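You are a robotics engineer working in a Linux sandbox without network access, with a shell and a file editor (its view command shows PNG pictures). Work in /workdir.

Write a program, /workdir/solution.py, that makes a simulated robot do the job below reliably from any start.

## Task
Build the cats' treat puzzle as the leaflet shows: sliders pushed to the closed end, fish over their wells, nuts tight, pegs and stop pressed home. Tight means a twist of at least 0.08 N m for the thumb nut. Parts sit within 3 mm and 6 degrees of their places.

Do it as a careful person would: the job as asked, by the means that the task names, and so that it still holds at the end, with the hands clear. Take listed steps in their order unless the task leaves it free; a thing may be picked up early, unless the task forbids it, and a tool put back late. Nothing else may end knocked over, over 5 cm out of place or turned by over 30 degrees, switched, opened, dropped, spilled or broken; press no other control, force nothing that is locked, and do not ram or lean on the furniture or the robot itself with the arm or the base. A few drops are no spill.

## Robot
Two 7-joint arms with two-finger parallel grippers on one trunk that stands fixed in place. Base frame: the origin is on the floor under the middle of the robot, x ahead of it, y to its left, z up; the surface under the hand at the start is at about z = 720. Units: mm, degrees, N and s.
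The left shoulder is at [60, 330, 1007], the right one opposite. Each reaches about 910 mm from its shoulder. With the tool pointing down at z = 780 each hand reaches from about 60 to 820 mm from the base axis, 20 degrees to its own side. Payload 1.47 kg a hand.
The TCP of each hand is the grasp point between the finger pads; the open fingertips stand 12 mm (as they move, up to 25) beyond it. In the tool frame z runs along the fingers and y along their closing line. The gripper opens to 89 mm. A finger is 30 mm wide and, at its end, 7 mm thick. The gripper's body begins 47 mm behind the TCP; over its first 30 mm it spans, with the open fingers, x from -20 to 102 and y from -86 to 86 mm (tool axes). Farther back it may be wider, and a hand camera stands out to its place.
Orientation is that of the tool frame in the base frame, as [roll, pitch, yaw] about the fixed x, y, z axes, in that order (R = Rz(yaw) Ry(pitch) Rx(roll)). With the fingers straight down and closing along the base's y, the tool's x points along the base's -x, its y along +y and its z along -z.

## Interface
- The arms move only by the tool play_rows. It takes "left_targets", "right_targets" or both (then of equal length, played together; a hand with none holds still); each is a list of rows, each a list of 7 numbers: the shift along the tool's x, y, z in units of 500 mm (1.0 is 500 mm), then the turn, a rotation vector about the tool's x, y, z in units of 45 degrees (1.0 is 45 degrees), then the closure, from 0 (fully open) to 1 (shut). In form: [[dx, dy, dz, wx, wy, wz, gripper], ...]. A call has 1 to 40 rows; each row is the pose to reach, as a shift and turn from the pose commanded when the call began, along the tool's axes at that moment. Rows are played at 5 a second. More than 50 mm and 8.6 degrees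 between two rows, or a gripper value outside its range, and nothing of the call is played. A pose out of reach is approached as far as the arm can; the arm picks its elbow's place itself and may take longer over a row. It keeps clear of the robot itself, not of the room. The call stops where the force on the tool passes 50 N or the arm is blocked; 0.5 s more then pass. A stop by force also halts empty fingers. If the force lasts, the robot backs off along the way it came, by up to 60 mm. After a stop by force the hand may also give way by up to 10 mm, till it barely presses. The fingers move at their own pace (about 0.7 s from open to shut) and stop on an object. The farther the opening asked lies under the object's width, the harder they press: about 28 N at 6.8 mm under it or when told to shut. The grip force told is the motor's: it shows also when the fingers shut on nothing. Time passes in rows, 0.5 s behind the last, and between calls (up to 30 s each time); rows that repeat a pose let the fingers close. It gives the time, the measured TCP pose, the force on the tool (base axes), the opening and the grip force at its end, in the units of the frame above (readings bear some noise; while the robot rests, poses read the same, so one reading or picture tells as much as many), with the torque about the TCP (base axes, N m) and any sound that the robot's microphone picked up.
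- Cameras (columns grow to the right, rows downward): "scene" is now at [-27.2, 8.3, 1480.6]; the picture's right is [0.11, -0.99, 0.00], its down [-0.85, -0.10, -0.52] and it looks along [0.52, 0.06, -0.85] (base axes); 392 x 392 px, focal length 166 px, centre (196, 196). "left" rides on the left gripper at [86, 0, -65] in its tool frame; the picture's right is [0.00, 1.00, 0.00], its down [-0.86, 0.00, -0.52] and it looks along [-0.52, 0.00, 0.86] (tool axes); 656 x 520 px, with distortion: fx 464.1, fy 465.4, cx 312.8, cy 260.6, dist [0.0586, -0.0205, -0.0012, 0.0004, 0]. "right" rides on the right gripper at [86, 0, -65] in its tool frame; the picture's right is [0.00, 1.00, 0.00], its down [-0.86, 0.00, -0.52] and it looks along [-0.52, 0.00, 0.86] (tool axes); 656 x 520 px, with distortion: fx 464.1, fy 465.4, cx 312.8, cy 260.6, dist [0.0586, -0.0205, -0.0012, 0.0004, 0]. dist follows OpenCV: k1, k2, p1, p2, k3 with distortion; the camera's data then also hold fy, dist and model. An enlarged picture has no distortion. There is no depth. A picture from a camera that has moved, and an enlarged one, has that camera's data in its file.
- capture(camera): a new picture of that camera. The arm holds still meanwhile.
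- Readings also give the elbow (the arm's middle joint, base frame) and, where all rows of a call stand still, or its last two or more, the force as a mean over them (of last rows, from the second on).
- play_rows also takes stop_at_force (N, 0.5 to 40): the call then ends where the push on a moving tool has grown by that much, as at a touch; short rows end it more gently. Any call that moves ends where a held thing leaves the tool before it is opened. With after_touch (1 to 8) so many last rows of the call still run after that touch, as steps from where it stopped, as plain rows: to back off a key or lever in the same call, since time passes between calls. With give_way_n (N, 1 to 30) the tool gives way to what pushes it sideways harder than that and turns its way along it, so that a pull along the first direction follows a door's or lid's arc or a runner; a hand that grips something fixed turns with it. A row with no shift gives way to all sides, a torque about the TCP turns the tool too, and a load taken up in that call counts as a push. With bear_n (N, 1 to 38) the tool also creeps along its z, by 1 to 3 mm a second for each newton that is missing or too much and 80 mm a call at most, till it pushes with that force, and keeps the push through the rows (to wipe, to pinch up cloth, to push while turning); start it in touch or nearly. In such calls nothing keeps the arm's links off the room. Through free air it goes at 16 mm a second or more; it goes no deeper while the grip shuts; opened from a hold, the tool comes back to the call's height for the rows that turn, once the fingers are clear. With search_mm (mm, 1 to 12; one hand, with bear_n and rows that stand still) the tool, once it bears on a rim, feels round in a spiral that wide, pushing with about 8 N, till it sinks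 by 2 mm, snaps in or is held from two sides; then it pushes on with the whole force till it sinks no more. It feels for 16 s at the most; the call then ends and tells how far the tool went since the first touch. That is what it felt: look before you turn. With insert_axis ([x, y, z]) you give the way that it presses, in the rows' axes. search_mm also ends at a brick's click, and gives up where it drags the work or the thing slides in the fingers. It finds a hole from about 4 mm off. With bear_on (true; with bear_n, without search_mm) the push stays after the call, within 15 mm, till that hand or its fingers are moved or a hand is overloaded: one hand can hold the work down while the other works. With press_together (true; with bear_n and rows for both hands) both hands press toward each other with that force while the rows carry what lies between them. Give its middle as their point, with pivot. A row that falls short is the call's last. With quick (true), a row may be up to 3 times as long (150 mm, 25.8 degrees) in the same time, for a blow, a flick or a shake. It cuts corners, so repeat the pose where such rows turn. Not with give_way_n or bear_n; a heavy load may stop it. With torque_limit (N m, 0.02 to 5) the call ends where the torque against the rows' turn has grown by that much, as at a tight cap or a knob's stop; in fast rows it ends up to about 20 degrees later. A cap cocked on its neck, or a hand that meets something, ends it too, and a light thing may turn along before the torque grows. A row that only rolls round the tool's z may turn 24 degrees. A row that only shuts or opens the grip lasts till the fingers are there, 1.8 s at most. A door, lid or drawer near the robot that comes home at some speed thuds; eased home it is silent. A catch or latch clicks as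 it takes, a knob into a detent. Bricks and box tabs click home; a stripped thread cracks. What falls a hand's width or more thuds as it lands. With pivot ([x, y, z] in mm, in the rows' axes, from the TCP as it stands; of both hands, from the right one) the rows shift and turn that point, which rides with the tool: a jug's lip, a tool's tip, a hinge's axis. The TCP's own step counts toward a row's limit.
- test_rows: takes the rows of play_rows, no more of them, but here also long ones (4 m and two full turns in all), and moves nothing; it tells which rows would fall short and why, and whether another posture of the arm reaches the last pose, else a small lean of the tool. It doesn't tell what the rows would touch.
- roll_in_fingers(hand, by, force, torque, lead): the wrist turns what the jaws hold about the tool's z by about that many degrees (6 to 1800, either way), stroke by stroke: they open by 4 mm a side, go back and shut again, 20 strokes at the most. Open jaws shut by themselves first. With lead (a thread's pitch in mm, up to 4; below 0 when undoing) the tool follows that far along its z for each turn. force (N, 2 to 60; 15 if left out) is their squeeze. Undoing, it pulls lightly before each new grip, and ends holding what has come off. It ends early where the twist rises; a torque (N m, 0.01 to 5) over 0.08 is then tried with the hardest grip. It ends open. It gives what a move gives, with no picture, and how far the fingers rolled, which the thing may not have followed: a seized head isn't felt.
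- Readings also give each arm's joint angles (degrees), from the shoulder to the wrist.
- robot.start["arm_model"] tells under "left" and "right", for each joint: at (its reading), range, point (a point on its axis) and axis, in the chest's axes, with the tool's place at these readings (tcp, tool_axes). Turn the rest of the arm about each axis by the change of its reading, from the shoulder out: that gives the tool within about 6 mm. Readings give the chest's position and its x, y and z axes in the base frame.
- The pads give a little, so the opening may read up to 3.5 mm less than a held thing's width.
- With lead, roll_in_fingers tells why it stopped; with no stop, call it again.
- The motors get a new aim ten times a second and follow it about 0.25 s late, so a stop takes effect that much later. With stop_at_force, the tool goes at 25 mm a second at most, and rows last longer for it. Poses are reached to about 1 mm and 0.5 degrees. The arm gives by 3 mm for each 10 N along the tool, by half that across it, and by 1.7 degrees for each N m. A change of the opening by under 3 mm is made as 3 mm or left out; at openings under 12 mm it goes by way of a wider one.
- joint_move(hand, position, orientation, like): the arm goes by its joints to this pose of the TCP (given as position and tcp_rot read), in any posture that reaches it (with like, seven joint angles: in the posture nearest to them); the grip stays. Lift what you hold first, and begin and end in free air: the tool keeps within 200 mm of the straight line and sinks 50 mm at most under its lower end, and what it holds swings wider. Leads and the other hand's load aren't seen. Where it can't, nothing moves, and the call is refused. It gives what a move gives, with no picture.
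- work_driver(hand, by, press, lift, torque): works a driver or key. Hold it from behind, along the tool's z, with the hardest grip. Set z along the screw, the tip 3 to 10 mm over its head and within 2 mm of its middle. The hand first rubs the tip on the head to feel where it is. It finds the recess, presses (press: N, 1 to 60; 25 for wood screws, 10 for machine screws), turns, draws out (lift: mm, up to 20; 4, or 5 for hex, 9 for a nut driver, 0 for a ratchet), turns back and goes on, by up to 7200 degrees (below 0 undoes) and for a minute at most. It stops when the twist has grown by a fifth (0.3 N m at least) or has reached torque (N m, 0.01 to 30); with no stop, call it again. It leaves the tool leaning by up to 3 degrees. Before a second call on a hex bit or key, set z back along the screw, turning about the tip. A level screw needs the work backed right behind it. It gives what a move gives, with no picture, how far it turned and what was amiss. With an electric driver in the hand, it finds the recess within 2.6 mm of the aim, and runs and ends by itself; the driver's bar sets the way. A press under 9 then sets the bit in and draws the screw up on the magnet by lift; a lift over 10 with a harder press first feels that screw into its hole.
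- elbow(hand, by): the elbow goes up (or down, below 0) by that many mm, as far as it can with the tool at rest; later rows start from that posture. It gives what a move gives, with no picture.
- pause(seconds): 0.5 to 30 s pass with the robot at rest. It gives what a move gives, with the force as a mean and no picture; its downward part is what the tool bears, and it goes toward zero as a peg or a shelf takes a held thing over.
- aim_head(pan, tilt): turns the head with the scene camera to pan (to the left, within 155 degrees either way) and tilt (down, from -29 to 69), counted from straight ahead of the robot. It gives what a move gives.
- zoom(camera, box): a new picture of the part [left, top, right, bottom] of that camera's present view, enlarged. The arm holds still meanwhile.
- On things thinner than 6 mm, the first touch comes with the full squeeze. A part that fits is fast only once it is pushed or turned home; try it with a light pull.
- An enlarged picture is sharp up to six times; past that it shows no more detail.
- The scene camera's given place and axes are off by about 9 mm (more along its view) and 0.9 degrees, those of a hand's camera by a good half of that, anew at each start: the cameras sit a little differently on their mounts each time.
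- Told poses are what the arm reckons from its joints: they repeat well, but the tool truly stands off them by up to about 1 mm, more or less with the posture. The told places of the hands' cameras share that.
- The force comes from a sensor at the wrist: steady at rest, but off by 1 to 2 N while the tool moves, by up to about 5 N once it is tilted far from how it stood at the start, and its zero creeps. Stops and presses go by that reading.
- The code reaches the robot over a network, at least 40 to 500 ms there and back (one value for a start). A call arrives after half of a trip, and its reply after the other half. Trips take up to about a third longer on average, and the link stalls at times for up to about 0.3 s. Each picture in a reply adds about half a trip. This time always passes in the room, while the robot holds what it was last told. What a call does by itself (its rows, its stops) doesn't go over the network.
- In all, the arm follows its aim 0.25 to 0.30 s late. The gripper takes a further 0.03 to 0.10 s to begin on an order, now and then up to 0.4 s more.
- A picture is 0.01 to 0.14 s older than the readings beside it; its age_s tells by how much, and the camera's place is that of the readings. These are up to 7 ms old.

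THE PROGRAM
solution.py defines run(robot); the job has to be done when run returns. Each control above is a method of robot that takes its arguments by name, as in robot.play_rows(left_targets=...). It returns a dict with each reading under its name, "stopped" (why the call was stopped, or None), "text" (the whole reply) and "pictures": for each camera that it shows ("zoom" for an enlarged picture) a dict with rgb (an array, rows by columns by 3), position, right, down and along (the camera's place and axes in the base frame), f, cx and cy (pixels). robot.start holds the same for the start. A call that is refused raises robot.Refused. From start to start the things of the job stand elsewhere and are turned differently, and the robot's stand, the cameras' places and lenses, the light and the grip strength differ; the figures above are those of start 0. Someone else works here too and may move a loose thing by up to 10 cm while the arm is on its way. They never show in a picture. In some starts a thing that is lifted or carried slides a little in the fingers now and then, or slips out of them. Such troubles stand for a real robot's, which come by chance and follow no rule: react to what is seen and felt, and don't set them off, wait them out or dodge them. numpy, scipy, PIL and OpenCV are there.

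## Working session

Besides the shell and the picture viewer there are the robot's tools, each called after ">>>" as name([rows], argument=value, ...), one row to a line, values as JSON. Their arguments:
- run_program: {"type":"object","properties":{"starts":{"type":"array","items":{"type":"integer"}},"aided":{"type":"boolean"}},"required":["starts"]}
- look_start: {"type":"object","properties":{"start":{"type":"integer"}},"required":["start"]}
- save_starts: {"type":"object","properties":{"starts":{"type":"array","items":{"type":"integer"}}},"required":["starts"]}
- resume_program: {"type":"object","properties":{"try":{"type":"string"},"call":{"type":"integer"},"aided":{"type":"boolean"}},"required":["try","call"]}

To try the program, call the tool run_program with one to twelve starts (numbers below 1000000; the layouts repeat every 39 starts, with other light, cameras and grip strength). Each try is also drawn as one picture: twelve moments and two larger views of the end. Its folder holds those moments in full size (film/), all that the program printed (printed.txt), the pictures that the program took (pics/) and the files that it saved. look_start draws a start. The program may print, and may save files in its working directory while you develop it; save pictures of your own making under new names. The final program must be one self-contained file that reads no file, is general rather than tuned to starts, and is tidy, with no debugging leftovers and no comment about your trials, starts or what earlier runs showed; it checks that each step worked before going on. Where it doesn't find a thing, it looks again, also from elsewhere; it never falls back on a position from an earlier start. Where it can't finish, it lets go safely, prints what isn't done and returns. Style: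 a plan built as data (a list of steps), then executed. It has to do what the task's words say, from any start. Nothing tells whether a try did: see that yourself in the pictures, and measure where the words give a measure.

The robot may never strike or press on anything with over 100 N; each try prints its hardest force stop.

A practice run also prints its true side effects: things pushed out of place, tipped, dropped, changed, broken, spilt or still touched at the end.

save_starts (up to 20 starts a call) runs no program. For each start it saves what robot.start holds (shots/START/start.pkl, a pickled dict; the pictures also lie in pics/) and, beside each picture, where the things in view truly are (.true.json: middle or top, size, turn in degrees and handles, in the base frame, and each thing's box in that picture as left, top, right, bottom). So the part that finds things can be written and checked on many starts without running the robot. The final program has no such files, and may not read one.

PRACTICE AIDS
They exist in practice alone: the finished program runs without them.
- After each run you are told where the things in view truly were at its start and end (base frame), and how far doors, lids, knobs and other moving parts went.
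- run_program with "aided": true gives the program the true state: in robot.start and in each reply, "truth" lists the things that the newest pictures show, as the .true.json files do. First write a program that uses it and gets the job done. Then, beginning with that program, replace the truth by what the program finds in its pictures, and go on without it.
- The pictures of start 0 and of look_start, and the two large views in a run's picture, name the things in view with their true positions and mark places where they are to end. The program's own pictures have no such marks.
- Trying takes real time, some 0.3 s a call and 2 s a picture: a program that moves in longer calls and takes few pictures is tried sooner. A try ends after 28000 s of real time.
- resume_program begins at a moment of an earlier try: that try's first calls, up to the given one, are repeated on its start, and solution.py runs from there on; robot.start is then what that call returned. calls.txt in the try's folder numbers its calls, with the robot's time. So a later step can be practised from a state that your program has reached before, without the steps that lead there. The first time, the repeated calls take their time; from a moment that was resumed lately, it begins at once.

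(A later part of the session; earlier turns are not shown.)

```bash
cd /workdir; cat src/h_scene.py; sed -n 1,300p src/i_job.py
```

```text
# ---------------------------------------------------------------- what is where

class Part:
    """A part and how well it was seen; studied: from several sides; astray: not at rest on the table or in the rack."""

    def __init__(self, kind, pose, quality=1.0, studied=False, astray=False):
        self.kind, self.pose, self.quality, self.studied, self.astray = kind, pose, quality, studied, astray
        self.snapped = False

    def centre(self):
        return centre_of(self.kind, self.pose)

    def pieces(self):
        return [placed(self.pose, piece) for piece in self.kind.pieces]


class Scene:
    """The things on the table, as last seen; built holds the parts in the board, in its frame, by step."""

    def __init__(self):
        self.board = self.leaflet = self.bare = self.inland = None
        self.loose = []
        self.built = {}

    def parts(self, kind):
        return [part for part in self.loose if part.kind.name == kind.name]

    def missing(self, kind):
        return kind.count - sum(part.kind.name == kind.name for part in [*self.loose, *self.built.values()])

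    def forget(self, part):
        self.loose = [other for other in self.loose if other is not part]

    def built_pieces(self, without=None):
        return [piece for part in self.built.values() if part is not without for piece in part.pieces()]

    def relief(self, without=None, hollows=False):
        bodies, ground = [piece for part in self.loose if part is not without for piece in part.pieces()], []
        if self.board is not None:
            studs = [ring(4, STUD_TOP, *stud) for stud in STUDS]
            bodies += [placed(self.board, piece) for piece in studs + self.built_pieces(without)]
            ground = [placed(self.board, piece) for piece in [BOARD] + (HOLLOWS if hollows else [])]
        if self.leaflet is not None:
            bodies += [placed(self.leaflet, piece) for piece in LEAFLET_STEPS]
        return Relief(bodies, ground)

    def covered(self, view):
        """The pixels in which the fingers or the parts that are built in hide the board."""
        return widened(view.fingers | view.silhouette(self.built_pieces(), self.board), 4)

    def mask(self, view, kind):
        """Where a kind shows. A cup is dark inside, and the yellow one looks like wood where it is pale."""
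        mask = view.mask(kind.colour)
        if kind.colour == "yellow":
            mask = mask | view.mask("pale yellow") & ~widened(view.silhouette([BOARD], self.board), 4)
        return binary_fill_holes(mask) if kind.name in CUP_HEIGHTS else mask

    def update(self, view, kinds):
        """Note the parts that a picture shows at rest on the table, and forget those that it shows to be gone."""
        ignored = view.silhouette([BOARD, *self.built_pieces()], self.board) | view.silhouette([LEAFLET], self.leaflet)
        ignored |= view.silhouette([piece for part in self.loose if part.astray for piece in part.pieces()], np.eye(4))
        for kind in kinds:
            others = [piece for part in self.loose if part.kind.colour != kind.colour for piece in part.pieces()]
            mask, hidden = self.mask(view, kind), view.fingers | ignored | view.silhouette(others, np.eye(4))
            for part in self.parts(kind):
                shown, coloured = overlap(view, kind.pieces, part.pose, mask, hidden)
                if shown > 0.7 and coloured < 0.3 and np.linalg.norm(view.pose[:3, 3] - part.centre()) < 480:
                    self.forget(part)
            for pose, quality in find_parts(view, kind, mask & ~ignored):
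                centre = centre_of(kind, pose)
                if self.over_the_table(centre):
                    nearness = np.clip(380 / np.linalg.norm(view.pose[:3, 3] - centre), 0.8, 1.15)
                    self.note(Part(kind, pose, quality * nearness))

    def study(self, views, kind):
        """The part, lying anyhow, that explains what the known things leave of a kind's colour; or None."""
        known = [piece for part in self.loose if part.kind.colour == kind.colour for piece in part.pieces()]
        known += [placed(self.board, piece) for part in self.built.values() if part.kind.colour == kind.colour
                  for piece in part.pieces()]
        known += [placed(self.leaflet, LEAFLET)]
        masks = [self.mask(view, kind) & ~view.silhouette(known, np.eye(4)) for view in views]
        spots = colour_peaks(views, masks, self.inland > 0, np.ptp(kind.pieces[0][:, 1]))
        pose, quality = max((fit_anyhow(views, masks, kind, spot) for spot in spots),
                            key=lambda seen: seen.quality, default=Sighting(None, 0.0))
        if quality < 0.42:
            return None
        rested = fit_in_all(views, masks, kind, laid_to_rest(kind, pose), level=True)
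        astray = rested.quality < 0.85 * quality or gap(pose, rested.pose)[0] > 12 or abs(tilt(pose) - tilt(kind.rest)) > 30
        return Part(kind, pose if astray else rested.pose, 1.2, True, astray)

    def map_table(self, views):
        """Note the cells of GRID that are bare of unknown things, and how far each lies inside the table's edge."""
        self.bare = (from_above(views, [view.mask("grey") for view in views], TABLE) > 0).view(np.uint8)
        _, labels, boxes, _ = cv2.connectedComponentsWithStats(cv2.morphologyEx(self.bare, cv2.MORPH_OPEN, np.ones((15, 15))))
        broad = ((labels > 0) & (boxes[labels, 4] > 0.1 * boxes[1:, 4].max())).view(np.uint8)
        table = cv2.fillConvexPoly(np.zeros_like(broad), cv2.convexHull(cv2.findNonZero(broad)), 1)
        self.inland = CELL * cv2.distanceTransform(table, cv2.DIST_L2, 3)

    def over_the_table(self, point):
        return self.inland[tuple(np.round((point - GRID[0, 0])[:2] / CELL).astype(int))] > 0

    def note(self, seen):
        """Keep the better of two sightings of one part; a pin in the rack is known without any."""
        same = [part for part in self.parts(seen.kind) if np.linalg.norm((part.centre() - seen.centre())[:2]) < 15]
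        if all(part.quality < seen.quality and is_upright(part.pose) == is_upright(seen.pose) for part in same):
            self.loose = [part for part in self.loose if part not in same] + [seen]
            radius = np.linalg.norm(corners_of(seen.kind, seen.pose) - seen.centre(), axis=1).max()
            self.bare[np.linalg.norm((GRID - seen.centre())[..., :2], axis=2) < radius + 10] = True

    def rack(self):
        return max(self.parts(KINDS["rack"]), key=lambda part: part.quality, default=None)

    def rack_places(self):
        """The poses of a pin in the rack's two middle holes."""
        rack = self.rack()
        return [rack.pose @ shift(x, y, RACK_TOP - STEM) for x, y in RACK_HOLES if x == 0] if rack else []

    def free_spots(self, relief, start, goal):
        """Spots of bare table with room around them; first those between two poses and far from the edge."""
        near = np.array([480, (start[1, 3] + goal[1, 3]) / 2, 0])
        costs = np.linalg.norm(GRID - near, axis=2) + 2 * np.maximum(0, 150 - self.inland)
        usable = (cv2.erode(self.bare, np.ones((25, 25))) > 0) & (self.inland > 65)
        spots, costs = (values[::6, ::6][usable[::6, ::6]] for values in (GRID + TABLE * UP, costs))
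        chosen = []
        for spot in spots[costs.argsort()]:
            room = np.vstack([ring(radius, 1.0, count=12) for radius in (0, 22, 40)]) + spot
            if all(np.linalg.norm(spot - other) > 70 for other in chosen) and relief.clearances(room)[-1] > 0:
                chosen.append(spot)
                if len(chosen) == 8:
                    break
        return chosen


# ---------------------------------------------------------------- the job

CAMERA_SPOT, CAMERA_AXIS = np.array([86.0, 0.0, -65.0]), np.array([-0.518, 0.0, 0.855])
# How to look: from which side (0 is from the shoulder), with which lean, from how far.
BOARD_LOOKS = [(140, 10, 360), (60, 20, 330), (-30, 35, 380)]
TABLE_LOOK = (0, 28, 430)
CLOSER_LOOKS = [(0, 25, 290), (0, 55, 300), (70, 5, 310), (-60, 5, 310)]
# Where each hand looks for parts, with y toward its own side.
SURVEY_SPOTS = [(690, 380), (400, 400)]
FURTHER_SPOTS = [(380, 130), (560, 250), (800, 150), (850, 450), (550, 520), (300, 300), (650, 0)]
OVER_THE_PART, OVER_THE_PLACE = 55.0, 22.0
WELL_SEEN, MOVES_PER_PART, NUT_TORQUE = 0.6, 8, 0.15
# A part is in once it stands less than slack above its place, or sinks by drop under a rim that it met.
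# On a rim it is tried at each of the probes (shifts in its own frame); with none, it feels round in a spiral.
Fit = namedtuple("Fit", "slack drop force probes")
PROBES = [(3.5, 0, 0), (0, 0, 0), *ring(1.3, 0, count=6), *ring(2.6, 0, count=10)]
FITS = {"slider": Fit(3.0, np.inf, 4.0, [(0, y, 0) for y in (0.8, -0.8, 1.6, -1.6)]),
        "stop": Fit(2.4, 3.0, 7.0, PROBES[2:]), "peg": Fit(2.4, 1.9, 7.0, PROBES),
        "fish": Fit(2.5, np.inf, 4.0, PROBES[2:]), "nut": Fit(7.7, 2.4, 4.0, PROBES[1:])}
ROUND_FIT = Fit(2.5, np.inf, 5.0, [])
GRIPPED_PRESS, TOP_PRESS, PIN_TILT = 15.0, 44.0, 3.5
# How a fish can swing and a slider run back, and how much of that is let pass (at each tightening of the nut).
FISH_PLAY, FISH_SLACKS = turn("z", np.arange(-90, 90, 0.75)), (3.5, 4.5, 5.5)
SLIDER_PLAY, SLIDER_SLACK = [shift(x) for x in np.arange(-3, 100, 0.5)], 2.0


class Job:
    """The robot at the table, with the skills that the plan's steps call for."""

    def __init__(self, robot):
        self.robot, self.scene = robot, Scene()
        self.hands = {side: Hand(robot, side) for side in SIDES}
        self.hand = self.hands["right"]
        self.held = self.hold = self.width = None
        self.doubtful, self.trying, self.failed = [], [], []

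    # ------------------------------------------------------------ looking

    def use(self, side):
        """Work with this hand; the other one waits at its side."""
        if self.hand is not self.hands[side]:
            self.park(next(hand for hand in self.hands.values() if hand.side != side))
            self.hand = self.hands[side]
            self.hand.heard = ""
        return self.hand

    def park(self, hand):
        sign = SIDES[hand.side]
        hand.travel(shift(280, 560 * sign, 1010) @ pointing(45 * sign, 10), self.scene.relief())

    def look_at(self, target, around, lean, distance):
        """A picture of a spot, from as near to the wanted viewpoint as the arm gets."""
        hand, relief = self.hand, self.scene.relief()
        outward = heading(target - shoulder(hand.side))
        for share, change in itertools.product((1, 0.5, 0), (0, -10, 10, -20, 20)):
            tool = pointing(outward - share * around * SIDES[hand.side], lean + change)
            tool[:3, 3] = target - tool[:3, :3] @ (CAMERA_SPOT + distance * CAMERA_AXIS)
            if relief.judge(hand.side, tool, (FULL_OPENING,))[1] < 5:
                if not self.held:
                    hand.asked = FULL_OPENING
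                hand.travel(tool, relief, self.load())
                return hand.look()
        raise OutOfReach(f"the {hand.side} hand cannot look at {target.round()}")

    def look_at_spot(self, x, y):
        return self.look_at(np.array([x, y * SIDES[self.hand.side], TABLE]), *TABLE_LOOK)

    def spot_board(self):
        """Find the board roughly with the head's camera."""
        found = search_board(View(self.robot.start["pictures"]["scene"]))
        for pan, tilt in [(0, 55), (15, 45), (-15, 65)]:
            if found.quality > 0.55:
                break
            for hand in self.hands.values():
                self.park(hand)
            self.robot.aim_head(pan=pan, tilt=tilt)
            found = search_board(View(self.robot.capture(camera="scene")["pictures"]["scene"]))
        if found.quality < 0.45:
            raise Trouble("the board was not found")
        self.scene.board = found.pose

    def calibrate_camera(self):
        """Calibrate the working hand's camera on the board; gives the pictures taken."""
        hand, scene = self.hand, self.scene
        for offset in (0, -25, 25):
            views, tools = [], []
            for around, lean, distance in BOARD_LOOKS:
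                views.append(self.look_at(placed(scene.board, BOARD_TOP * UP), around + offset, lean, distance))
                tools.append(hand.pose)
            scene.board = search_board(views[-1]).pose
            correction, board = calibrate(views, tools, scene.board)
            if board.quality > 0.85:
                hand.correction, scene.board = correction, board.pose
                for view in views:
                    view.pose = view.told @ correction
                return views
        raise Trouble(f"the {hand.side} camera could not be calibrated")

    def survey(self):
        """Find the board, the leaflet and the parts."""
        scene, views = self.scene, []
        self.spot_board()
        for side, hand in self.hands.items():
            hand.gains = View(self.robot.start["pictures"][side]).gains
            self.use(side)
            views += self.calibrate_camera()
            views += [self.look_at_spot(*spot) for spot in SURVEY_SPOTS]
        leaflet = search_leaflet(views)
        for spot in [(720, 100), (650, -100)]:
            if leaflet.quality < 0.5:
                views.append(self.look_at_spot(*spot))
                leaflet = search_leaflet(views)
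        scene.leaflet = leaflet.pose
        scene.map_table(views)
        for view in views:
            scene.update(view, KINDS.values())
        self.search(lambda: any(scene.missing(kind) > 0 for kind in KINDS.values()), KINDS.values())

    def search(self, lacking, kinds):
        """Look over the table from further viewpoints for as long as something is lacking."""
        scene = self.scene
        for side in sorted(SIDES, key=lambda side: side != self.hand.side):
            for spot in FURTHER_SPOTS + SURVEY_SPOTS:
                if not lacking():
                    return
                self.use(side)
                try:
                    view = self.look_at_spot(*spot)
                except OutOfReach:
                    continue
                scene.update(view, kinds)
                for kind in kinds:
                    stray = scene.study([view], kind) if scene.missing(kind) > 0 else None
                    if stray:
                        self.find_anew(stray)

    def find_board_again(self):
        """The board is not where it was."""
        scene = self.scene
        for look in [TABLE_LOOK, (40, 20, 430), (-40, 20, 430)]:
            view = self.look_at(placed(scene.board, BOARD_TOP * UP), *look)
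            rough = search_board(view).pose
            rough = min([rough, rough @ turn("z", 180.0)], key=lambda pose: gap(pose, scene.board)[1])
            hidden = widened(view.fingers | view.silhouette(scene.built_pieces(), rough), 6)
            found = fit_edges(view, BOARD_EDGES, rough, hidden, rough[:3, 3], (30, 30, 5), (20, 12, 6, 3, 2))
            if found.quality > 0.6:
                scene.board = found.pose
                return
        raise Trouble("the board was lost")

    def follow_board(self, view, point):
        """Refine the board's pose near a point; tells whether it is still about where it was."""
        hidden = self.scene.covered(view)
        if self.held:
            hidden |= widened(view.silhouette(self.held.kind.pieces, self.held_pose()), 8)
        found = fit_edges(view, BOARD_EDGES, self.scene.board, hidden, point, (3, 3, 0.3), (20, 10, 5, 3, 2))
        if found.quality > 0.4:
            self.scene.board = found.pose
        return found.quality > 0.4

    def find_anew(self, part):
        """Forget a part and look for it from several sides, around the place where it was."""
        kind, scene, spot = part.kind, self.scene, part.centre()
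        scene.forget(part)
        for _ in range(2):
            spot[2], views = TABLE + 20, []
            for look in CLOSER_LOOKS:
                with contextlib.suppress(OutOfReach):
                    views.append(self.look_at(spot, *look))
            found = scene.study(views, kind) if views else None
            if not found or np.linalg.norm((found.centre() - spot)[:2]) < 75:
                break
            spot = found.centre()
        if found:
            scene.note(found)
        for view in views:
            scene.update(view, [kind])
        for other in scene.parts(kind):
            other.studied |= np.linalg.norm((other.centre() - spot)[:2]) < 75

    # ------------------------------------------------------------ taking and carrying

    def held_pose(self):
        return self.hand.pose @ inverse(self.hold)

    def still_holds(self):
        return self.hand.opening > self.width - 6

    def load(self):
        return corners_of(self.held.kind, inverse(self.hold)) if self.held else np.zeros((0, 3))

    def choose(self, kind, places):
        """The easiest part of a kind and its next move toward the board; a part that is astray comes first."""
        scene = self.scene
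        self.search(lambda: not scene.parts(kind), [kind])
        goals = [scene.board @ place for place in places]
        parts = sorted(scene.parts(kind), key=lambda part: (
            not part.astray, not is_upright(part.pose), part.quality < WELL_SEEN, gap(part.pose, goals[0])[0]))
        if not parts:
            raise Trouble(f"no {kind.name} was found")
        options = []
        for part in parts if not parts[0].astray else ():
            planner = Planner(kind, scene.relief(part), self.hand.side, goals, scene.rack_places(), self.failed)
            options.append((planner.without_table(part.pose), part, planner))
            if options[-1][0].cost < GOOD_ENOUGH:
                break
        move, chosen, _ = min(options, key=lambda option: option[0].cost, default=(NO_MOVE, parts[0], None))
        for _, part, planner in options:
            if move.cost > EXTRA_MOVE + 2 * GOOD_ENOUGH:
                staged = planner.by_table(part.pose, scene.free_spots(planner.relief, part.pose, goals[0]), move.cost)
                move, chosen = (staged, part) if staged.side else (move, chosen)
        if not move.side:
            planner = Planner(kind, scene.relief(chosen, hollows=True), self.hand.side, failed=self.failed)
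            move = planner.anyhow(chosen.pose, scene.free_spots(planner.relief, chosen.pose, goals[0])[:5])
        if not move.side:
            self.doubtful.append(chosen)
            raise Trouble(f"no {kind.name} is in reach")
        return chosen, move

    def take(self, part, move):
        """Look at a part and its neighbours from close by; grips it, and tells so, if they lie as expected."""
        hand, kind, scene = self.use(move.side), part.kind, self.scene
        hand.asked = move.grasp.width + ROOM_TO_TAKE
        hand.travel(raised(twisted(kind, part.pose, move.grasp.askew) @ move.hold, OVER_THE_PART), scene.relief())
        view = hand.look()
        pose, quality = fit_part(view, kind, part.pose, scene.mask(view, kind), view.fingers, (14, 8, 4, 2))
        distance, angle = gap(pose, part.pose)
        if quality < (0.2 if part.studied else 0.4) or distance > 6 or angle > 8:
            self.find_anew(part)
            return False
        part.pose, part.quality, tool = pose, np.inf, twisted(kind, pose, move.grasp.askew) @ move.hold
        scene.update(view, KINDS.values())
        part.quality = 1.0
        if not scene.relief(part).clearances(placed(tool, gripper_points(move.grasp.width, hand.asked)))[0] > -1:
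            return False
        self.lay_hold(part, move, tool)
        return True

    def lay_hold(self, part, move, tool):
        self.doubtful.append(part)
        self.close_on(part.kind, tool, move.grasp.width)
        self.doubtful.pop()
        self.scene.forget(part)
        self.trying = [move.goal @ move.hold]
        off = to_vector(inverse(tool) @ self.hand.pose)
        self.held, self.hold = part, move.hold @ from_vector(off * [1, 0, 1, 0, 1, 0])

    def tidy(self, part, move):
        """Put a part that is astray or hemmed in on a free spot, and see how it comes to lie."""
        hand, scene, tool = self.use(move.side), self.scene, part.pose @ move.hold
        hand.asked = move.grasp.width + ROOM_TO_LEAVE
        hand.travel(raised(tool, OVER_THE_PART), scene.relief())
        self.lay_hold(part, move, tool)
        part.pose = move.goal
        hand.travel(raised(move.goal @ self.hold, OVER_THE_PLACE), scene.relief(), self.load())
        hand.feel(raised(hand.aim, -OVER_THE_PLACE - 10), force=3, step=4)
        self.let_go()
        self.find_anew(Part(part.kind, move.goal))

    def close_on(self, kind, tool, width):
        """Go down around a part by feel and grip it."""
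        hand, self.width = self.hand, width
        if hand.pose[2, 3] > tool[2, 3] + 28:
            hand.move(raised(tool, 25))
        if hand.feel(tool, force=8, step=5) and hand.pose[2, 3] > tool[2, 3] + 2:
            raise Trouble(f"the fingers met something on their way to the {kind.name}")
        hand.grip(width - 10)
        if not -5 < hand.opening - width < 4:
            raise Trouble(f"the {kind.name} was not gripped")

    def follow_held(self, view):
        """Measure how the part sits in the fingers; it may have slid or turned between the pads."""
        kind, tool, lay = self.held.kind, self.hand.pose, self.held.pose
        hidden, pinched = widened(view.fingers, 2), shift(z=fingertip(self.width) - 8)
        grip = lay @ self.hold @ pinched

        def fit_from(start, sigmas):
            def pose_at(x):
                x = x + start
                return tool @ pinched @ shift(*x[:3]) @ turn("y", x[3]) @ inverse(grip) @ slid(lay, (0, 0, x[4]), grip[:3, 3])
            spin = 3.0 if kind.symmetry is not ROUND else 0.3
            return fit_any_edges(view, kind.pieces, pose_at, (*sigmas, spin), hidden)

        best = fit_from(np.zeros(5), (0.6, 0.4, 0.6, 0.6))
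        if best.quality < 0.5:
            starts = itertools.product((0, -4, 4, -8, 8), (0,), (0, 4, -4, 8, 12), (0, -12, 12), (0,))
            slid_to = max((fit_from(np.array(start), (3, 0.4, 3, 6)) for start in starts), key=lambda seen: seen.quality)
            best = slid_to if slid_to.quality > best.quality + 0.12 else best
        if best.quality < 0.35:
            raise Trouble(f"the {kind.name} is not seen in the fingers")
        self.hold = inverse(best.pose) @ tool

    def rim_height(self, goal):
        """How far over a pose the held part is clear of everything."""
        underside = np.vstack([piece * [share, share, 1] for piece in self.held.kind.pieces for share in (0, 0.5, 1)])
        return -self.scene.relief().clearances(placed(goal, underside))[1]

    def hover(self, goal):
        """Carry the part to over a pose; gives a picture taken there."""
        tool = raised(goal @ self.hold, self.rim_height(goal) + OVER_THE_PLACE)
```

```bash
cd /workdir; sed -n 301,640p src/i_job.py
```

```text
        self.hand.travel(tool, self.scene.relief(), self.load())
        if not self.still_holds():
            raise Trouble(f"the {self.held.kind.name} was dropped")
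        view = self.hand.look()
        self.follow_held(view)
        return view

    def above(self, goal):
        """How far the held part is above a pose."""
        return self.held_pose()[2, 3] - goal[2, 3]

    def lower(self, goal, force):
        """Lower the part by feel toward a pose."""
        hand, tool = self.hand, goal @ self.hold
        hand.move(raised(tool, self.rim_height(goal) + 5))
        hand.feel(raised(tool, -10), force)

    def insert(self, goal):
        """Lower the part into its place, feeling for the hole on a rim; tells whether it went in."""
        hand, fit = self.hand, FITS.get(self.held.kind.name, ROUND_FIT)
        self.lower(goal, fit.force)
        heights = [self.above(goal)]

        def is_in():
            return heights[-1] <= max(fit.slack, max(heights) - fit.drop)

        for probe in fit.probes:
            if not is_in():
                tool = goal @ shift(*probe) @ self.hold
                hand.move(raised(hand.aim, 7), raised(tool, heights[-1] + 7))
                hand.feel(raised(tool, -10), fit.force)
                heights.append(self.above(goal))
        for searching in (False, True):
            if not fit.probes and not is_in():
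                if searching:
                    hand.search_hole(4)
                hand.feel(raised(hand.aim, -8 - max(0, self.above(goal))), 1.5 * fit.force)
                heights.append(self.above(goal))
        return is_in()

    def let_go(self, height=OVER_THE_PART):
        self.hand.grip(self.width + ROOM_TO_LEAVE)
        self.held = None
        self.hand.settle()
        self.hand.rise(height)

    def set_aside(self, goal):
        """Put the part on the table or into the rack, to take it anew."""
        kind, rack = self.held.kind, self.scene.rack()
        view = self.hover(goal)
        if is_upright(goal) and not is_upright(kind.rest):
            hidden = widened(view.fingers | view.silhouette(kind.pieces, self.held_pose()), 6)
            found = fit_edges(view, RACK_EDGES, rack.pose, hidden, goal[:3, 3], (4, 4, 1.5), (20, 10, 5, 3, 2))
            if found.quality < 0.35:
                self.doubtful.append(rack)
                raise Trouble("the rack is not where it was")
            goal, rack.pose = found.pose @ inverse(rack.pose) @ goal, found.pose
            if not self.insert(goal):
                raise Trouble(f"the {kind.name} does not go into the rack")
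        else:
            self.lower(goal, 3)
        self.scene.loose.append(Part(kind, goal))
        self.let_go()

    def fetch(self, step):
        """Take a part with a grasp that suits its place; gives its turn about the place's axis."""
        for _ in range(MOVES_PER_PART):
            part, move = self.choose(step.kind, step.places)
            self.trying = [part.pose @ move.hold]
            if part.quality < WELL_SEEN and not part.studied:
                self.find_anew(part)
            elif move.target == "anyhow":
                self.tidy(part, move)
            elif self.take(part, move):
                if move.target == "board":
                    return inverse(self.scene.board @ step.places[0]) @ move.goal
                self.set_aside(move.goal)
        raise Trouble(f"no grasp of the {step.kind.name} suits its place")

    # ------------------------------------------------------------ working in the board

    def bring(self, step):
        """Fetch a part and set it into the board; the fingers stay on it."""
        scene, place = self.scene, step.places[0] @ self.fetch(step)
        for _ in range(2):
            if not self.follow_board(self.hover(scene.board @ place), placed(scene.board, place[:3, 3])):
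                self.find_board_again()
                self.follow_board(self.hover(scene.board @ place), placed(scene.board, place[:3, 3]))
            fingers = gripper_points(self.width, self.width + ROOM_TO_LEAVE)
            if scene.relief().clearances(placed(scene.board @ place @ self.hold, fingers))[0] < -2.5:
                raise Trouble(f"the {step.kind.name} has shifted in the fingers")
            self.hand.heard = ""
            if self.insert(scene.board @ place):
                self.held, scene.built[step.words] = None, Part(step.kind, place)
                return
        raise Trouble(f"the {step.kind.name} does not go in")

    def reach_over(self, step, grasps=None, room=ROOM_TO_TAKE + 4):
        """Bring open fingers straight over the step's part; gives their pose on it."""
        scene, part = self.scene, self.scene.built[step.words]
        pose = scene.board @ part.pose
        kind = part.kind._replace(grasps=grasps or part.kind.grasps[:1], symmetry=ONE_WAY)
        move = Planner(kind, scene.relief(part), self.hand.side).move(pose, [pose], "board")
        if not move.side:
            raise OutOfReach(f"the {kind.name} cannot be reached from above")
        hand, self.hold, self.width = self.use(move.side), move.hold, move.grasp.width
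        hand.asked = move.grasp.width + room
        hand.travel(raised(pose @ move.hold, 45), scene.relief())
        self.inspect(step)
        return scene.board @ part.pose @ move.hold

    def seat(self, step):
        """Have the step's part in the board and the fingers on it, be it for the first time or again."""
        if step.words in self.scene.built:
            self.close_on(step.kind, self.reach_over(step), self.width)
        else:
            self.bring(step)

    def sighting(self, part, view):
        """Where a picture shows a part of the board, from where it should be; None if it is not there."""
        scene, hidden = self.scene, widened(view.fingers, 2)
        self.follow_board(view, placed(scene.board, part.pose[:3, 3]))
        goal, sunk = scene.board @ part.pose, BOARD_TOP - part.pose[2, 3]
        pieces = [np.maximum(piece, (-np.inf, -np.inf, sunk)) for piece in part.kind.pieces
                  if piece[:, 2].max() > sunk + 1]
        tips, turns = 0.01 if is_upright(part.kind.rest) else 8, 8 if part.kind.symmetry is ONE_WAY else 0.01
        seen = fit_any_edges(view, pieces, lambda x: goal @ from_vector(x), (0.7, 0.7, 2, tips, tips, turns), hidden)
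        shown, coloured = overlap(view, pieces, seen.pose, view.mask(part.kind.colour), hidden)
        return inverse(goal) @ seen.pose if shown > 0.2 and coloured > 0.3 else None

    def inspect(self, step):
        """How far the step's part shows to be off its place; if it is gone, it is looked for."""
        scene, part = self.scene, self.scene.built[step.words]
        offset = self.sighting(part, self.hand.look())
        if offset is None:
            back = self.hand.aim, self.hand.asked
            self.find_board_again()
            offset = self.sighting(part, self.look_at(placed(scene.board, part.pose[:3, 3]), *CLOSER_LOOKS[0]))
            if offset is None:
                del scene.built[step.words]
                self.find_anew(Part(part.kind, scene.board @ part.pose))
                raise Trouble(f"the {part.kind.name} is not in its place")
            self.hand.asked = back[1]
            self.hand.travel(back[0], scene.relief())
        return offset

    def locate(self, step, changes):
        """Look at the step's part, which is free to move in one way; gives the change of its place that shows."""
        scene, part, place = self.scene, self.scene.built[step.words], step.places[-1]
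        view = self.look_at(centre_of(part.kind, scene.board @ place), *CLOSER_LOOKS[0])
        if not self.follow_board(view, placed(scene.board, place[:3, 3])):
            self.find_board_again()
        others = [piece for other in scene.built.values() if other is not part and other.kind is part.kind
                  for piece in other.pieces()]
        mask = view.mask(part.kind.colour) & ~view.silhouette(others, scene.board)
        change = max(changes, key=lambda change: coverage([view], [mask], part.kind, scene.board @ place @ change))
        part.pose = place @ change
        return change

    # ------------------------------------------------------------ the skills

    def set_in(self, step):
        """A fish on its stud, a cup in its recess or a lid on its cup."""
        if step.words not in self.scene.built:
            self.bring(step)
            self.let_go()
        self.inspect(step)

    def slide_in(self, step):
        """A slider into the bay, and along the channel till it meets the end or the slider before it."""
        self.seat(step)
        hand, scene, part = self.hand, self.scene, self.scene.built[step.words]
        end = scene.board @ shift(*step.places[-1][:3, 3] - part.pose[:3, 3]) @ part.pose
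        tool, along = raised(end @ self.hold, self.above(end) + 0.5), -scene.board[:3, 0]
        hand.feel(shift(*-8 * along) @ tool, force=8, step=5)
        hand.feel(shift(*5 * along) @ tool, force=4, step=1.5)
        short = (end[:3, 3] - self.held_pose()[:3, 3]) @ along
        part.pose = shift(short) @ inverse(scene.board) @ end
        self.let_go()
        self.inspect(step)
        if abs(short) > 2.5:
            raise Trouble(f"the slider stopped {short:.0f} mm short of its place")

    def keep_closed(self, step):
        """The sliders pushed to the closed end again, if the last one has been moved."""
        if self.locate(step.other, SLIDER_PLAY)[0, 3] > SLIDER_SLACK:
            self.slide_in(step.other)

    def screw_on(self, step):
        """A nut tight on its stud; if the fish under it has turned, that is put right and the nut tightened anew."""
        for slack in FISH_SLACKS:
            self.tighten(step)
            if abs(heading(self.locate(step.other, FISH_PLAY)[:, 0])) < slack:
                return
            self.seat(step)
            self.hand.roll(-120, 3 * NUT_TORQUE)
            self.let_go()
            self.line_up(step.other)
        raise Trouble("the fish does not stay over its well")

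    def tighten(self, step):
        """Roll a nut on till the twist rises."""
        self.seat(step)
        for _ in range(3):
            tight = self.hand.roll(1800, NUT_TORQUE)
            if tight or self.sighting(self.scene.built[step.words], self.hand.look()) is None:
                break
        self.let_go()
        height = self.inspect(step)[2, 3]
        if not tight or height > 2.5:
            raise Trouble("the nut is not tight")

    def line_up(self, step):
        """Swing a fish about its stud, by the tail, till it lies over its well."""
        self.locate(step, FISH_PLAY)
        scene, part = self.scene, self.scene.built[step.words]
        self.close_on(part.kind, self.reach_over(step, TAIL_GRASPS), self.width)
        swings = np.linspace(heading(part.pose[:, 0]), 0, 8)[1:]
        self.hand.move(*scene.board @ step.places[0] @ turn("z", swings) @ self.hold)
        part.pose = step.places[0]
        self.let_go()

    def plug_in(self, step):
        """A pin into its hole, set upright if it leans, and pressed till it snaps."""
        if step.words not in self.scene.built:
            self.bring(step)
            self.scene.built[step.words].snapped = self.hand.press(GRIPPED_PRESS, depth=5)
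            self.let_go()
        part, offset = self.scene.built[step.words], self.inspect(step)
        if tilt(offset) > PIN_TILT:
            with contextlib.suppress(OutOfReach):
                self.straighten(step, heading(offset[:3, 2]))
        if not part.snapped:
            self.press_on_top(step)
        part.pose = raised(step.places[0], -PIN_PROUD)
        self.inspect(step)

    def straighten(self, step, towards):
        """Fingers that close along the way in which a pin leans set it upright; it is pressed in their grip."""
        part = self.scene.built[step.words]
        grasp = part.kind.grasps[0]._replace(spins=(towards - 90, towards + 90))
        self.close_on(part.kind, self.reach_over(step, [grasp], room=26), self.width)
        self.hand.heard = ""
        part.snapped |= self.hand.press(GRIPPED_PRESS, depth=7)
        self.let_go()

    def press_on_top(self, step):
        """Press a pin home with the tips of the shut fingers."""
        part, tool = self.scene.built[step.words], self.reach_over(step)
        hand = self.hand
        top = TABLE + step.places[0][2, 3] - PIN_PROUD + corners_of(part.kind)[:, 2].max() + fingertip(0)
        hand.heard = ""
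        hand.grip(0.0)
        hand.move(raised(tool, top + PIN_PROUD + 8 - tool[2, 3]))
        hand.feel(raised(tool, top - 6 - tool[2, 3]), force=3)
        snapped = hand.press(TOP_PRESS, depth=hand.pose[2, 3] - top + 4)
        proud = hand.pose[2, 3] - top
        hand.rise(12)
        self.let_go(30)
        if not snapped and proud > 1.5:
            raise Trouble(f"the {part.kind.name} does not go home")

    def recover(self):
        """Free the hand after trouble, with its part put back, and look anew at what is in doubt."""
        hand = self.hand
        if not self.held or self.still_holds():
            self.failed += self.trying
        self.trying = []
        if self.held and self.still_holds():
            with contextlib.suppress(Trouble):
                hand.rise(15)
                self.set_aside(self.held.pose)
        if self.held:
            self.doubtful.append(Part(self.held.kind, self.held_pose()))
            if self.still_holds():
                hand.feel(raised(hand.aim, -150), force=3, step=5)
        self.held = None
        hand.grip(min(FULL_OPENING, hand.opening + ROOM_TO_LEAVE))
        hand.settle()
        hand.rise(40)
        if not self.doubtful:
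            self.park(hand)
        while self.doubtful:
            self.find_anew(self.doubtful.pop())


# ---------------------------------------------------------------- the plan

# places: the poses that the part takes in turn, in the board's frame; other: a step whose part must stay put.
Step = namedtuple("Step", "words skill kind places other", defaults=[None, None, None])
ATTEMPTS = 8


def make_plan(board):
    """The leaflet's steps; the pegs go in from the far side, so that none stands in the way."""
    holes = sorted(PEG_HOLES, key=lambda hole: -np.linalg.norm(placed(board, (*hole, 0)) - shoulder("right")))
    sliders = [Step(f"slider {i + 1} at the closed end", Job.slide_in, KINDS["slider"],
                    [shift(x, CHANNEL_Y, FLOOR) for x in (BAY_X, CHANNEL_END + 25 + 50 * i)]) for i in range(3)]
    stop = Step("stop pressed home", Job.plug_in, KINDS["stop"], [shift(*STOP_HOLE, FLOOR - STEM + PIN_PROUD)])
    fish = [Step(f"fish {i + 1} over its well", Job.set_in, KINDS["fish"], [shift(*stud, BOARD_TOP)])
            for i, stud in enumerate(STUDS)]
    nuts = [Step(f"nut {i + 1} tight", Job.screw_on, KINDS["nut"], [shift(*stud, BOARD_TOP + FISH_THICK + 1)], fish[i])
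            for i, stud in enumerate(STUDS)]
    pegs = [Step(f"peg {i + 1} pressed home", Job.plug_in, KINDS["peg"], [shift(*hole, BOARD_TOP - STEM + PIN_PROUD)])
            for i, hole in enumerate(holes)]
    cups = [Step(f"{name} in its recess", Job.set_in, KINDS[name], [shift(*centre, FLOOR)])
            for name, centre in RECESSES.items()]
    lids = [Step(f"lid on the {name}", Job.set_in, KINDS["lid"], [shift(*centre, FLOOR + CUP_HEIGHTS[name] - LID_PLUG)])
            for name, centre in RECESSES.items()]
    last_check = Step("sliders still at the closed end", Job.keep_closed, other=sliders[-1])
    return [*sliders, stop, *fish, *nuts, *pegs, *cups, *lids, last_check]


def attempt(job, words, action):
    """Do something, trying again after trouble; tells whether it worked."""
    job.trying, job.failed = [], []
    for _ in range(ATTEMPTS):
        try:
            action()
            return True
        except Trouble as trouble:
            print(f"{words}: {trouble}")
            with contextlib.suppress(Trouble):
                job.recover()
    return False


def run(robot):
    job = Job(robot)
    surveyed = attempt(job, "survey", job.survey)
    plan = make_plan(job.scene.board if surveyed else np.eye(4))
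    while surveyed and plan and attempt(job, plan[0].words, functools.partial(plan[0].skill, job, plan[0])):
        plan.pop(0)
    attempt(job, "hands clear", functools.partial(job.park, job.hand))
    print("Not done: " + "; ".join(step.words for step in plan) if plan else "The puzzle is built.")
```

```bash
cd /workdir; cat tmp/t38.py; cat tmp/t36.py; cat dev/hooks.py; cat tmp/x_odd.py; cat tmp/e20.py | head -30; nproc
```

```text
from t36 import *
class H: pass
for run,ns in [('016_start46',(603,611,619)),('017_start52',(288,334,337,340,343,346,349))]:
  for n in ns:
    d,v=load(run,n); j=Job.__new__(Job); j.scene=s=Scene(); s.board=d['board']; j.held=None; plan=make_plan(s.board)
    s.built={st.words:Part(KINDS[k],p) for st,(k,p) in zip(plan,d['built'])}; j.look_at=lambda *a:v; j.find_board_again=lambda:print('lost')
    print(run,n,'slider',j.locate(plan[2],SLIDER_PLAY)[0,3],'fish',[round(heading(j.locate(plan[i],FISH_PLAY)[:,0]),2) for i in (4,5)])
import sys,glob; sys.path.insert(0,'/workdir/dev')
from show import *
def scene_for(run,n):
    fs=sorted(glob.glob(f'/workdir/runs/{run}/v*.pkl')); L=[load(run,f[-8:-4]) for f in fs[:11]]; views=[v for _,v in L[:10]]
    for i in (0,1,2): views[i].pose=views[i].told@L[3][0]['cor']; views[i+5].pose=views[i+5].told@L[8][0]['cor']
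    d=load(run,n)[0]; s=Scene(); s.board=d['board']; s.leaflet=d['leaflet']; s.map_table(views)
    for v in views: s.update(v,KINDS.values())
    s.built={i:Part(KINDS[k],p) for i,(k,p) in enumerate(d['built'])}; s.loose=[Part(KINDS[k],p,q) for k,p,q in d['loose']]
    return s,d,L
if __name__=='__main__':
  import time
  s,d,L=scene_for('016_start45',142)
  views=[load('016_start45',n)[1] for n in (128,135,139,142)]; p=s.study(views,KINDS['stop']); s.note(p)
  class H(Hand):
      def __init__(h,side): h.side=side
  j=Job.__new__(Job); j.scene=s; j.failed=[]; j.doubtful=[]; j.hand=h=H('right'); h.aim=h.pose=d['tool']; h.joints=np.array([10,49,-6,50,-9,74,64.]); h.opening=89; h.asked=50
  step=make_plan(s.board)[3]; t=time.time(); part,move=j.choose(step.kind,step.places); print(move.cost,move.side,move.target,move.goal[:3,3],move.grasp.width,time.time()-t)
  goal=raised(part.pose@move.hold,55); q,_=posture('right',goal)
  for w in h.way(goal,q,s.relief(),np.zeros((0,3)))[::3]: print(w[:3,3],posture('right',w))
  for run in ['016_start44','016_start45','016_start46','015_start4']:
    _,d,L=scene_for(run,sorted(glob.glob(f'/workdir/runs/{run}/v*.pkl'))[11][-8:-4])
    for o in (0,5):
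        vs=[View(x['pic'],np.eye(4),x['gains']) for x,_ in L[o:o+3]]; cor,b=calibrate(vs,[x['tool'] for x,_ in L[o:o+3]],search_board(vs[-1]).pose)
        print(run,'q%.2f'%b.quality,to_vector(inverse(L[o+3][0]['cor'])@cor),b.pose[:2,3])
  for run,n in [('016_start46',599),('016_start46',641),('016_start46',646),('016_start44',722)]:
    s,d,_=scene_for(run,n); v=load(run,n)[1]; hid=s.covered(v)
    if d['held']: hid|=widened(v.silhouette(KINDS[d['held']].pieces,d['tool']@inverse(d['hold'])),8)
    pt=placed(s.board,(20,70,15)); f=fit_edges(v,BOARD_EDGES,s.board,hid,pt,(3,3,.3),(20,10,5,3,2)); print(run,n,f.quality,placed(f.pose,(20,70,15)))


# ======================= development hooks
import time, pickle, sys, traceback, builtins
np.set_printoptions(suppress=True, linewidth=200, precision=1)
_LOG = open('log.txt', 'w'); _PICS = []; _T0 = time.time(); _ST = dict(t=0, n=0, pic=0)
def log(*a):
    builtins.print(*a, file=_LOG); _LOG.flush()
def print(*a):
    log('>>', *a)
    if not str(a[0]).startswith('  '): builtins.print(*a)
class _Proxy:
    def __init__(s, r): s._r = r; s.start = r.start; s.Refused = r.Refused
    def __getattr__(s, k):
        f = getattr(s._r, k)
        def g(**a):
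            _ST['n'] += 1
            try: r = f(**a)
            except s.Refused as e:
                log(f"   #{_ST['n']} {k} REFUSED {e}"); raise
            side = a.get('hand') or a.get('camera') or ('left' if 'left_targets' in a else 'right')
            opts = {o: np.round(v, 2).tolist() for o, v in a.items() if o not in ('left_targets', 'right_targets', 'hand', 'camera', 'position', 'orientation', 'like')}
            rows = a.get(side + '_targets', [])
            if 'time' in r and side + '_position' in r:
                _ST['t'] = r['time']
                extra = {x: r[x] for x in r if x not in s.start and x != 'truth' and 'allow a turn' not in x and 'mean force' not in x and 'stopped in' not in x}
                if 'truth' in r: _ST['truth'] = r['truth']
                log(f"   #{_ST['n']} t{r['time']:.0f} {k[:4]} {side[0]} n{len(rows)} {opts or ''} p{r[side+'_position']} f{r[side+'_wrist_force']} w{r[side+'_gripper_width']} q{np.round(r[side+'_joint angles']).astype(int).tolist()} {_pin(np.array(r[side+'_position']))} {r['stopped'] or ''} {extra or ''}")
            elif k == 'test_rows':
                if any('short' in x for x in r): log(f"   #{_ST['n']} test", r['text'][:300])
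            elif k == 'capture':
                _ST['last'] = r['pictures'][a['camera']]; _ST['truth'] = r.get('truth'); log(f"   #{_ST['n']} capture {side}")
            return r
        return g
def _wrap(cls, name, after):
    f = getattr(cls, name)
    def g(self, *a, **k):
        r = f(self, *a, **k); after(self, r, *a); return r
    setattr(cls, name, g)
def _looked(h, v):
    j = _ST['job']; v.n = _ST['n']
    pickle.dump(dict(pic=_ST['last'], cor=h.correction, gains=h.gains, tool=h.pose, opening=h.opening, side=h.side, held=j.held and j.held.kind.name, hold=j.hold, lay=j.held and j.held.pose, truth=_ST.get('truth'), width=j.width,
        board=j.scene.board, leaflet=j.scene.leaflet, built=[(p.kind.name, p.pose) for p in j.scene.built.values()], loose=[(p.kind.name, p.pose, p.quality) for p in j.scene.loose], bare=np.packbits(j.scene.bare) if j.scene.bare is not None else None, caller=[f.name for f in traceback.extract_stack()[-6:-2]]), open(f"v{_ST['n']:04d}.pkl", 'wb'))
_wrap(Hand, 'look', _looked)
_wrap(Job, 'choose', lambda j, r, *a: log(' choose', r[0].kind.name, r[0].centre(), 'q%.2f' % r[0].quality, r[1].side, r[1].target, 'cost %.1f' % r[1].cost, 'lean %.0f' % angle_between(r[1].hold[:3, 2], -UP), 'goal', r[1].goal[:3, 3], 'tilt %.0f>%.0f' % (tilt(r[0].pose), tilt(r[1].goal)), 'w%.0f' % r[1].grasp.width))
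_wrap(Job, 'survey', lambda j, r: log(' survey', j.scene.board[:3, 3], heading(j.scene.board[:, 0]), 'leaflet', j.scene.leaflet[:3, 3], [to_vector(h.correction) for h in j.hands.values()], {k.name: j.scene.missing(k) for k in KINDS.values() if j.scene.missing(k)}))
_fa, _fe, _fp = fit_any_edges, fit_edges, fit_part
def fit_any_edges(view, pieces, pose_at, sigmas, hidden):
    r = _fa(view, pieces, pose_at, sigmas, hidden)
    _ST['any'] = r.quality
    if sigmas[0] < 1: _ST['firm'] = r.quality
    _ST['best'] = r.quality if sigmas[0] < 1 else max(_ST.get('best', 0), r.quality)
    return r
def fit_part(view, kind, pose, *a):
    r = _fp(view, kind, pose, *a)
    if sys._getframe(1).f_code.co_name == 'take': log('  seen q%.2f' % r.quality, centre_of(kind, r.pose) - centre_of(kind, pose), 'turn %.1f' % gap(r.pose, pose)[1])
    return r
_fh = Job.follow_held
def _follow_held(j, v):
    old = j.hold
    try: _fh(j, v)
    finally:
        c = centre_of(j.held.kind, j.held_pose()); t = [np.array(x['centre']) - c for x in (_ST.get('truth') or []) if 'centre' in x and np.linalg.norm(np.array(x['centre']) - c) < 20]
        log('  held q%.2f/%.2f' % (_ST['firm'], _ST['best']), to_vector(old @ inverse(j.hold)), 'true-est', *t)
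Job.follow_held = _follow_held
def fit_edges(view, model, pose, hidden, about, *a):
    r = _fe(view, model, pose, hidden, about, *a)
    log('  edges', model.colour, 'q%.2f' % r.quality, placed(r.pose @ inverse(pose), about) - about, 'yaw %.2f' % wrap(heading(r.pose[:, 0]) - heading(pose[:, 0])))
    return r
_attempt = attempt
def attempt(job, words, action):
    log(f"== {words} t={_ST['t']:.0f} real={time.time()-_T0:.0f}"); _ST['words'] = words
    return _attempt(job, words, action)
_wrap(Job, 'insert', lambda j, r, goal: log('  inserted', r, 'above %.1f' % j.above(goal), 'off', (j.held_pose() - goal)[:2, 3]))
_wrap(Job, 'sighting', lambda j, r, *a: log('  sighting', None if r is None else to_vector(r), 'q%.2f' % _ST['any'], 'shown %.2f col %.2f' % _ST['ov']))
_wrap(Hand, 'press', lambda h, r, f: log('  pressed', f, h.heard))
def _truth_near(c, name):
    return [(x['centre'], x.get('tilt')) for x in (_ST.get('truth') or []) if name in x['name'] and 'rack' not in x['name'] and np.linalg.norm(np.array(x['centre']) - c) < 40]
_wrap(Scene, 'study', lambda s, r, views, kind: log('  study', kind.name, [v.n for v in views], *(['none'] if r is None else [r.centre(), 'tilt %.0f' % tilt(r.pose), 'astray', r.astray, 'q', _ST['fits'][-4:], 'board', placed(inverse(s.board), r.centre()), 'true', _truth_near(r.centre(), kind.name)])))
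_fia, _fany = fit_in_all, fit_anyhow; _ST['fits'] = []
def fit_in_all(*a, level=False):
    r = _fia(*a, level=level)
    if level: _ST['fits'].append(round(float(r.quality), 2))
    return r
def fit_anyhow(*a):
    r = _fany(*a); _ST['fits'].append(round(float(r.quality), 2)); return r

_ov = overlap
def overlap(*a):
    _ST['ov'] = r = _ov(*a); return r
_feel = Hand.feel
def _feel2(h, goal, *a, **k):
    before = (h.pose - h.aim)[:3, 3]; r = _feel(h, goal, *a, **k)
    log('  feel servo', before, '->', (h.pose - h.aim)[:3, 3]); return r
Hand.feel = _feel2
def _pin(p):
    j = _ST['job']
    if 'pressed' not in _ST.get('words', ''): return ''
    near = [t for t in _ST.get('truth') or [] if ('peg' in t['name'] or 'stop' in t['name']) and np.hypot(*(np.array(t['centre']) - p)[:2]) < 32 and t['centre'][2] > 738]
    return ' '.join(f"T{t['centre']}/{t.get('tilt')}" for t in near)
_init = Job.__init__
def _job_init(self, robot):
    _ST['job'] = self; _init(self, robot)
Job.__init__ = _job_init
_make_plan, _run = make_plan, run
def make_plan(board):
    return [s for s in _make_plan(board) if ONLY(s.words, board)]
def run(robot):
    try: _run(_Proxy(robot))
    except Exception:
        log(traceback.format_exc()); builtins.print(traceback.format_exc()[-700:])
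    builtins.print(f"sim {_ST['t']:.0f} real {time.time()-_T0:.0f}")
import random
def _spoil(job, step, rng, where):
    scene = job.scene
    job.fetch(step); hand, relief = job.hand, scene.relief()
    spot = placed(scene.board, (*where, 0)); pin = not is_upright(step.kind.rest)
    outward = heading(spot - shoulder(hand.side))
    for _ in range(200):
        tool = pointing(outward + rng.uniform(-80, 80), rng.uniform(20, 65) if pin else rng.uniform(55, 70))
        part = tool @ inverse(job.hold)
        if pin and abs(tilt(part) - 90) > 35 and _ < 150: continue
        tool = shift(*spot - centre_of(step.kind, part)) @ tool
        low = min(relief.clearances(placed(tool, np.vstack([job.load(), gripper_points(job.width + 14)])))[1], 0)
        tool = raised(tool, -low + (8 if pin else rng.uniform(20, 45)))
        if relief.judge(hand.side, tool, (job.width + 14,))[1] < 6: break
    hand.travel(tool, relief, job.load()); hand.grip(job.width + 14)
    log(' DROPPED', step.kind.name, where, tilt(job.held_pose()))
    job.recover_drop = True; job.width = 200; job.recover()
def _run(robot):
    job = Job(robot); job.survey(); rng = random.Random(int(job.scene.board[0, 3]))
    steps = {s.words[:len(k)] == k and k: s for k in ('slider 1', 'slider 2', 'slider 3', 'stop', 'fish 1', 'nut 1', 'nut 2', 'peg 1', 'peg 2', 'peg 3', 'peg 4', 'peg 5', 'teal', 'yellow', 'pink', 'lid on the t', 'lid on the y', 'lid on the p') for s in _make_plan(job.scene.board) if s.words[:len(k)] == k}
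    x = job.scene.board[0, 3]
    lists = [[('slider 1', (0, 20)), ('slider 2', (190, 0)), ('stop', (124, -75)), ('nut 1', (50, 20)), ('nut 2', (-190, 0))],
             [('teal', (50, 0)), ('lid on the t', (-30, -75)), ('yellow', (-50, 70)), ('lid on the y', (-195, 0)), ('pink', (195, 0))],
             [('peg 1', (0, -75)), ('peg 2', (171, 0)), ('peg 3', (20, 70)), ('peg 4', (60, 40)), ('peg 5', (-20, -5))]]
    for key, where in lists[int(np.argmin([np.linalg.norm(job.scene.board[:2, 3] - b) for b in BOARDS]))]:
        step = steps[key]
        log(f"== spoil {step.words} t={_ST['t']:.0f}")
        try: _spoil(job, step, rng, where)
        except Trouble as e:
            print('spoil', step.words, str(e)[:90])
            with contextlib.suppress(Trouble): job.recover()
        def only_bring():
            job.bring(step); job.let_go(); job.inspect(step)
        attempt(job, step.words, only_bring if 'nut' in key else functools.partial(step.skill, job, step))
BOARDS = np.array([[572.0, 69.0], [520.0, 0.0], [506.0, 40.0]])
ATTEMPTS = 3
import sys; sys.path.insert(0,'/workdir/tmp')
def sub(path,old,new):
    p='/workdir/src/'+path; s=open(p).read(); assert s.count(old)==1,(path,s.count(old),old[:60]); open(p,'w').write(s.replace(old,new))
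def between(path,a,b,new):
    p='/workdir/src/'+path; s=open(p).read(); assert s.count(a)==1,(path,s.count(a),a); i=s.index(a); j=s.index(b,i) if b else len(s); open(p,'w').write(s[:i]+new+s[j:])
2
```

```bash
cd /workdir; ls runs/017_start48 | head -20; ls runs/017_start48 | wc -l; cat runs/017_start48/printed.txt | tail -30; grep -E "^==|^>>" runs/017_start48/log.txt | head -60
```

```text
calls.txt
film
film.png
log.txt
pics
printed.txt
solution.py
v0008.pkl
v0011.pkl
v0014.pkl
v0017.pkl
v0020.pkl
v0027.pkl
v0030.pkl
v0033.pkl
v0036.pkl
v0039.pkl
v0042.pkl
v0050.pkl
v0057.pkl
107
The puzzle is built.
sim 1483 real 5935
== survey t=0 real=0
== slider 1 at the closed end t=74 real=205
== slider 2 at the closed end t=123 real=367
== slider 3 at the closed end t=171 real=498
== stop pressed home t=209 real=587
== fish 1 over its well t=374 real=1210
== fish 2 over its well t=412 real=1345
== nut 1 tight t=437 real=1442
== nut 2 tight t=622 real=2450
== peg 1 pressed home t=821 real=3414
== peg 2 pressed home t=908 real=3730
== peg 3 pressed home t=980 real=3974
== peg 4 pressed home t=1091 real=4467
== peg 5 pressed home t=1145 real=4844
== peg 6 pressed home t=1202 real=5146
== teal cup in its recess t=1289 real=5485
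== yellow cup in its recess t=1327 real=5588
== pink cup in its recess t=1360 real=5660
== lid on the teal cup t=1386 real=5720
== lid on the yellow cup t=1416 real=5784
== lid on the pink cup t=1452 real=5865
== hands clear t=1477 real=5926
>> The puzzle is built.
```

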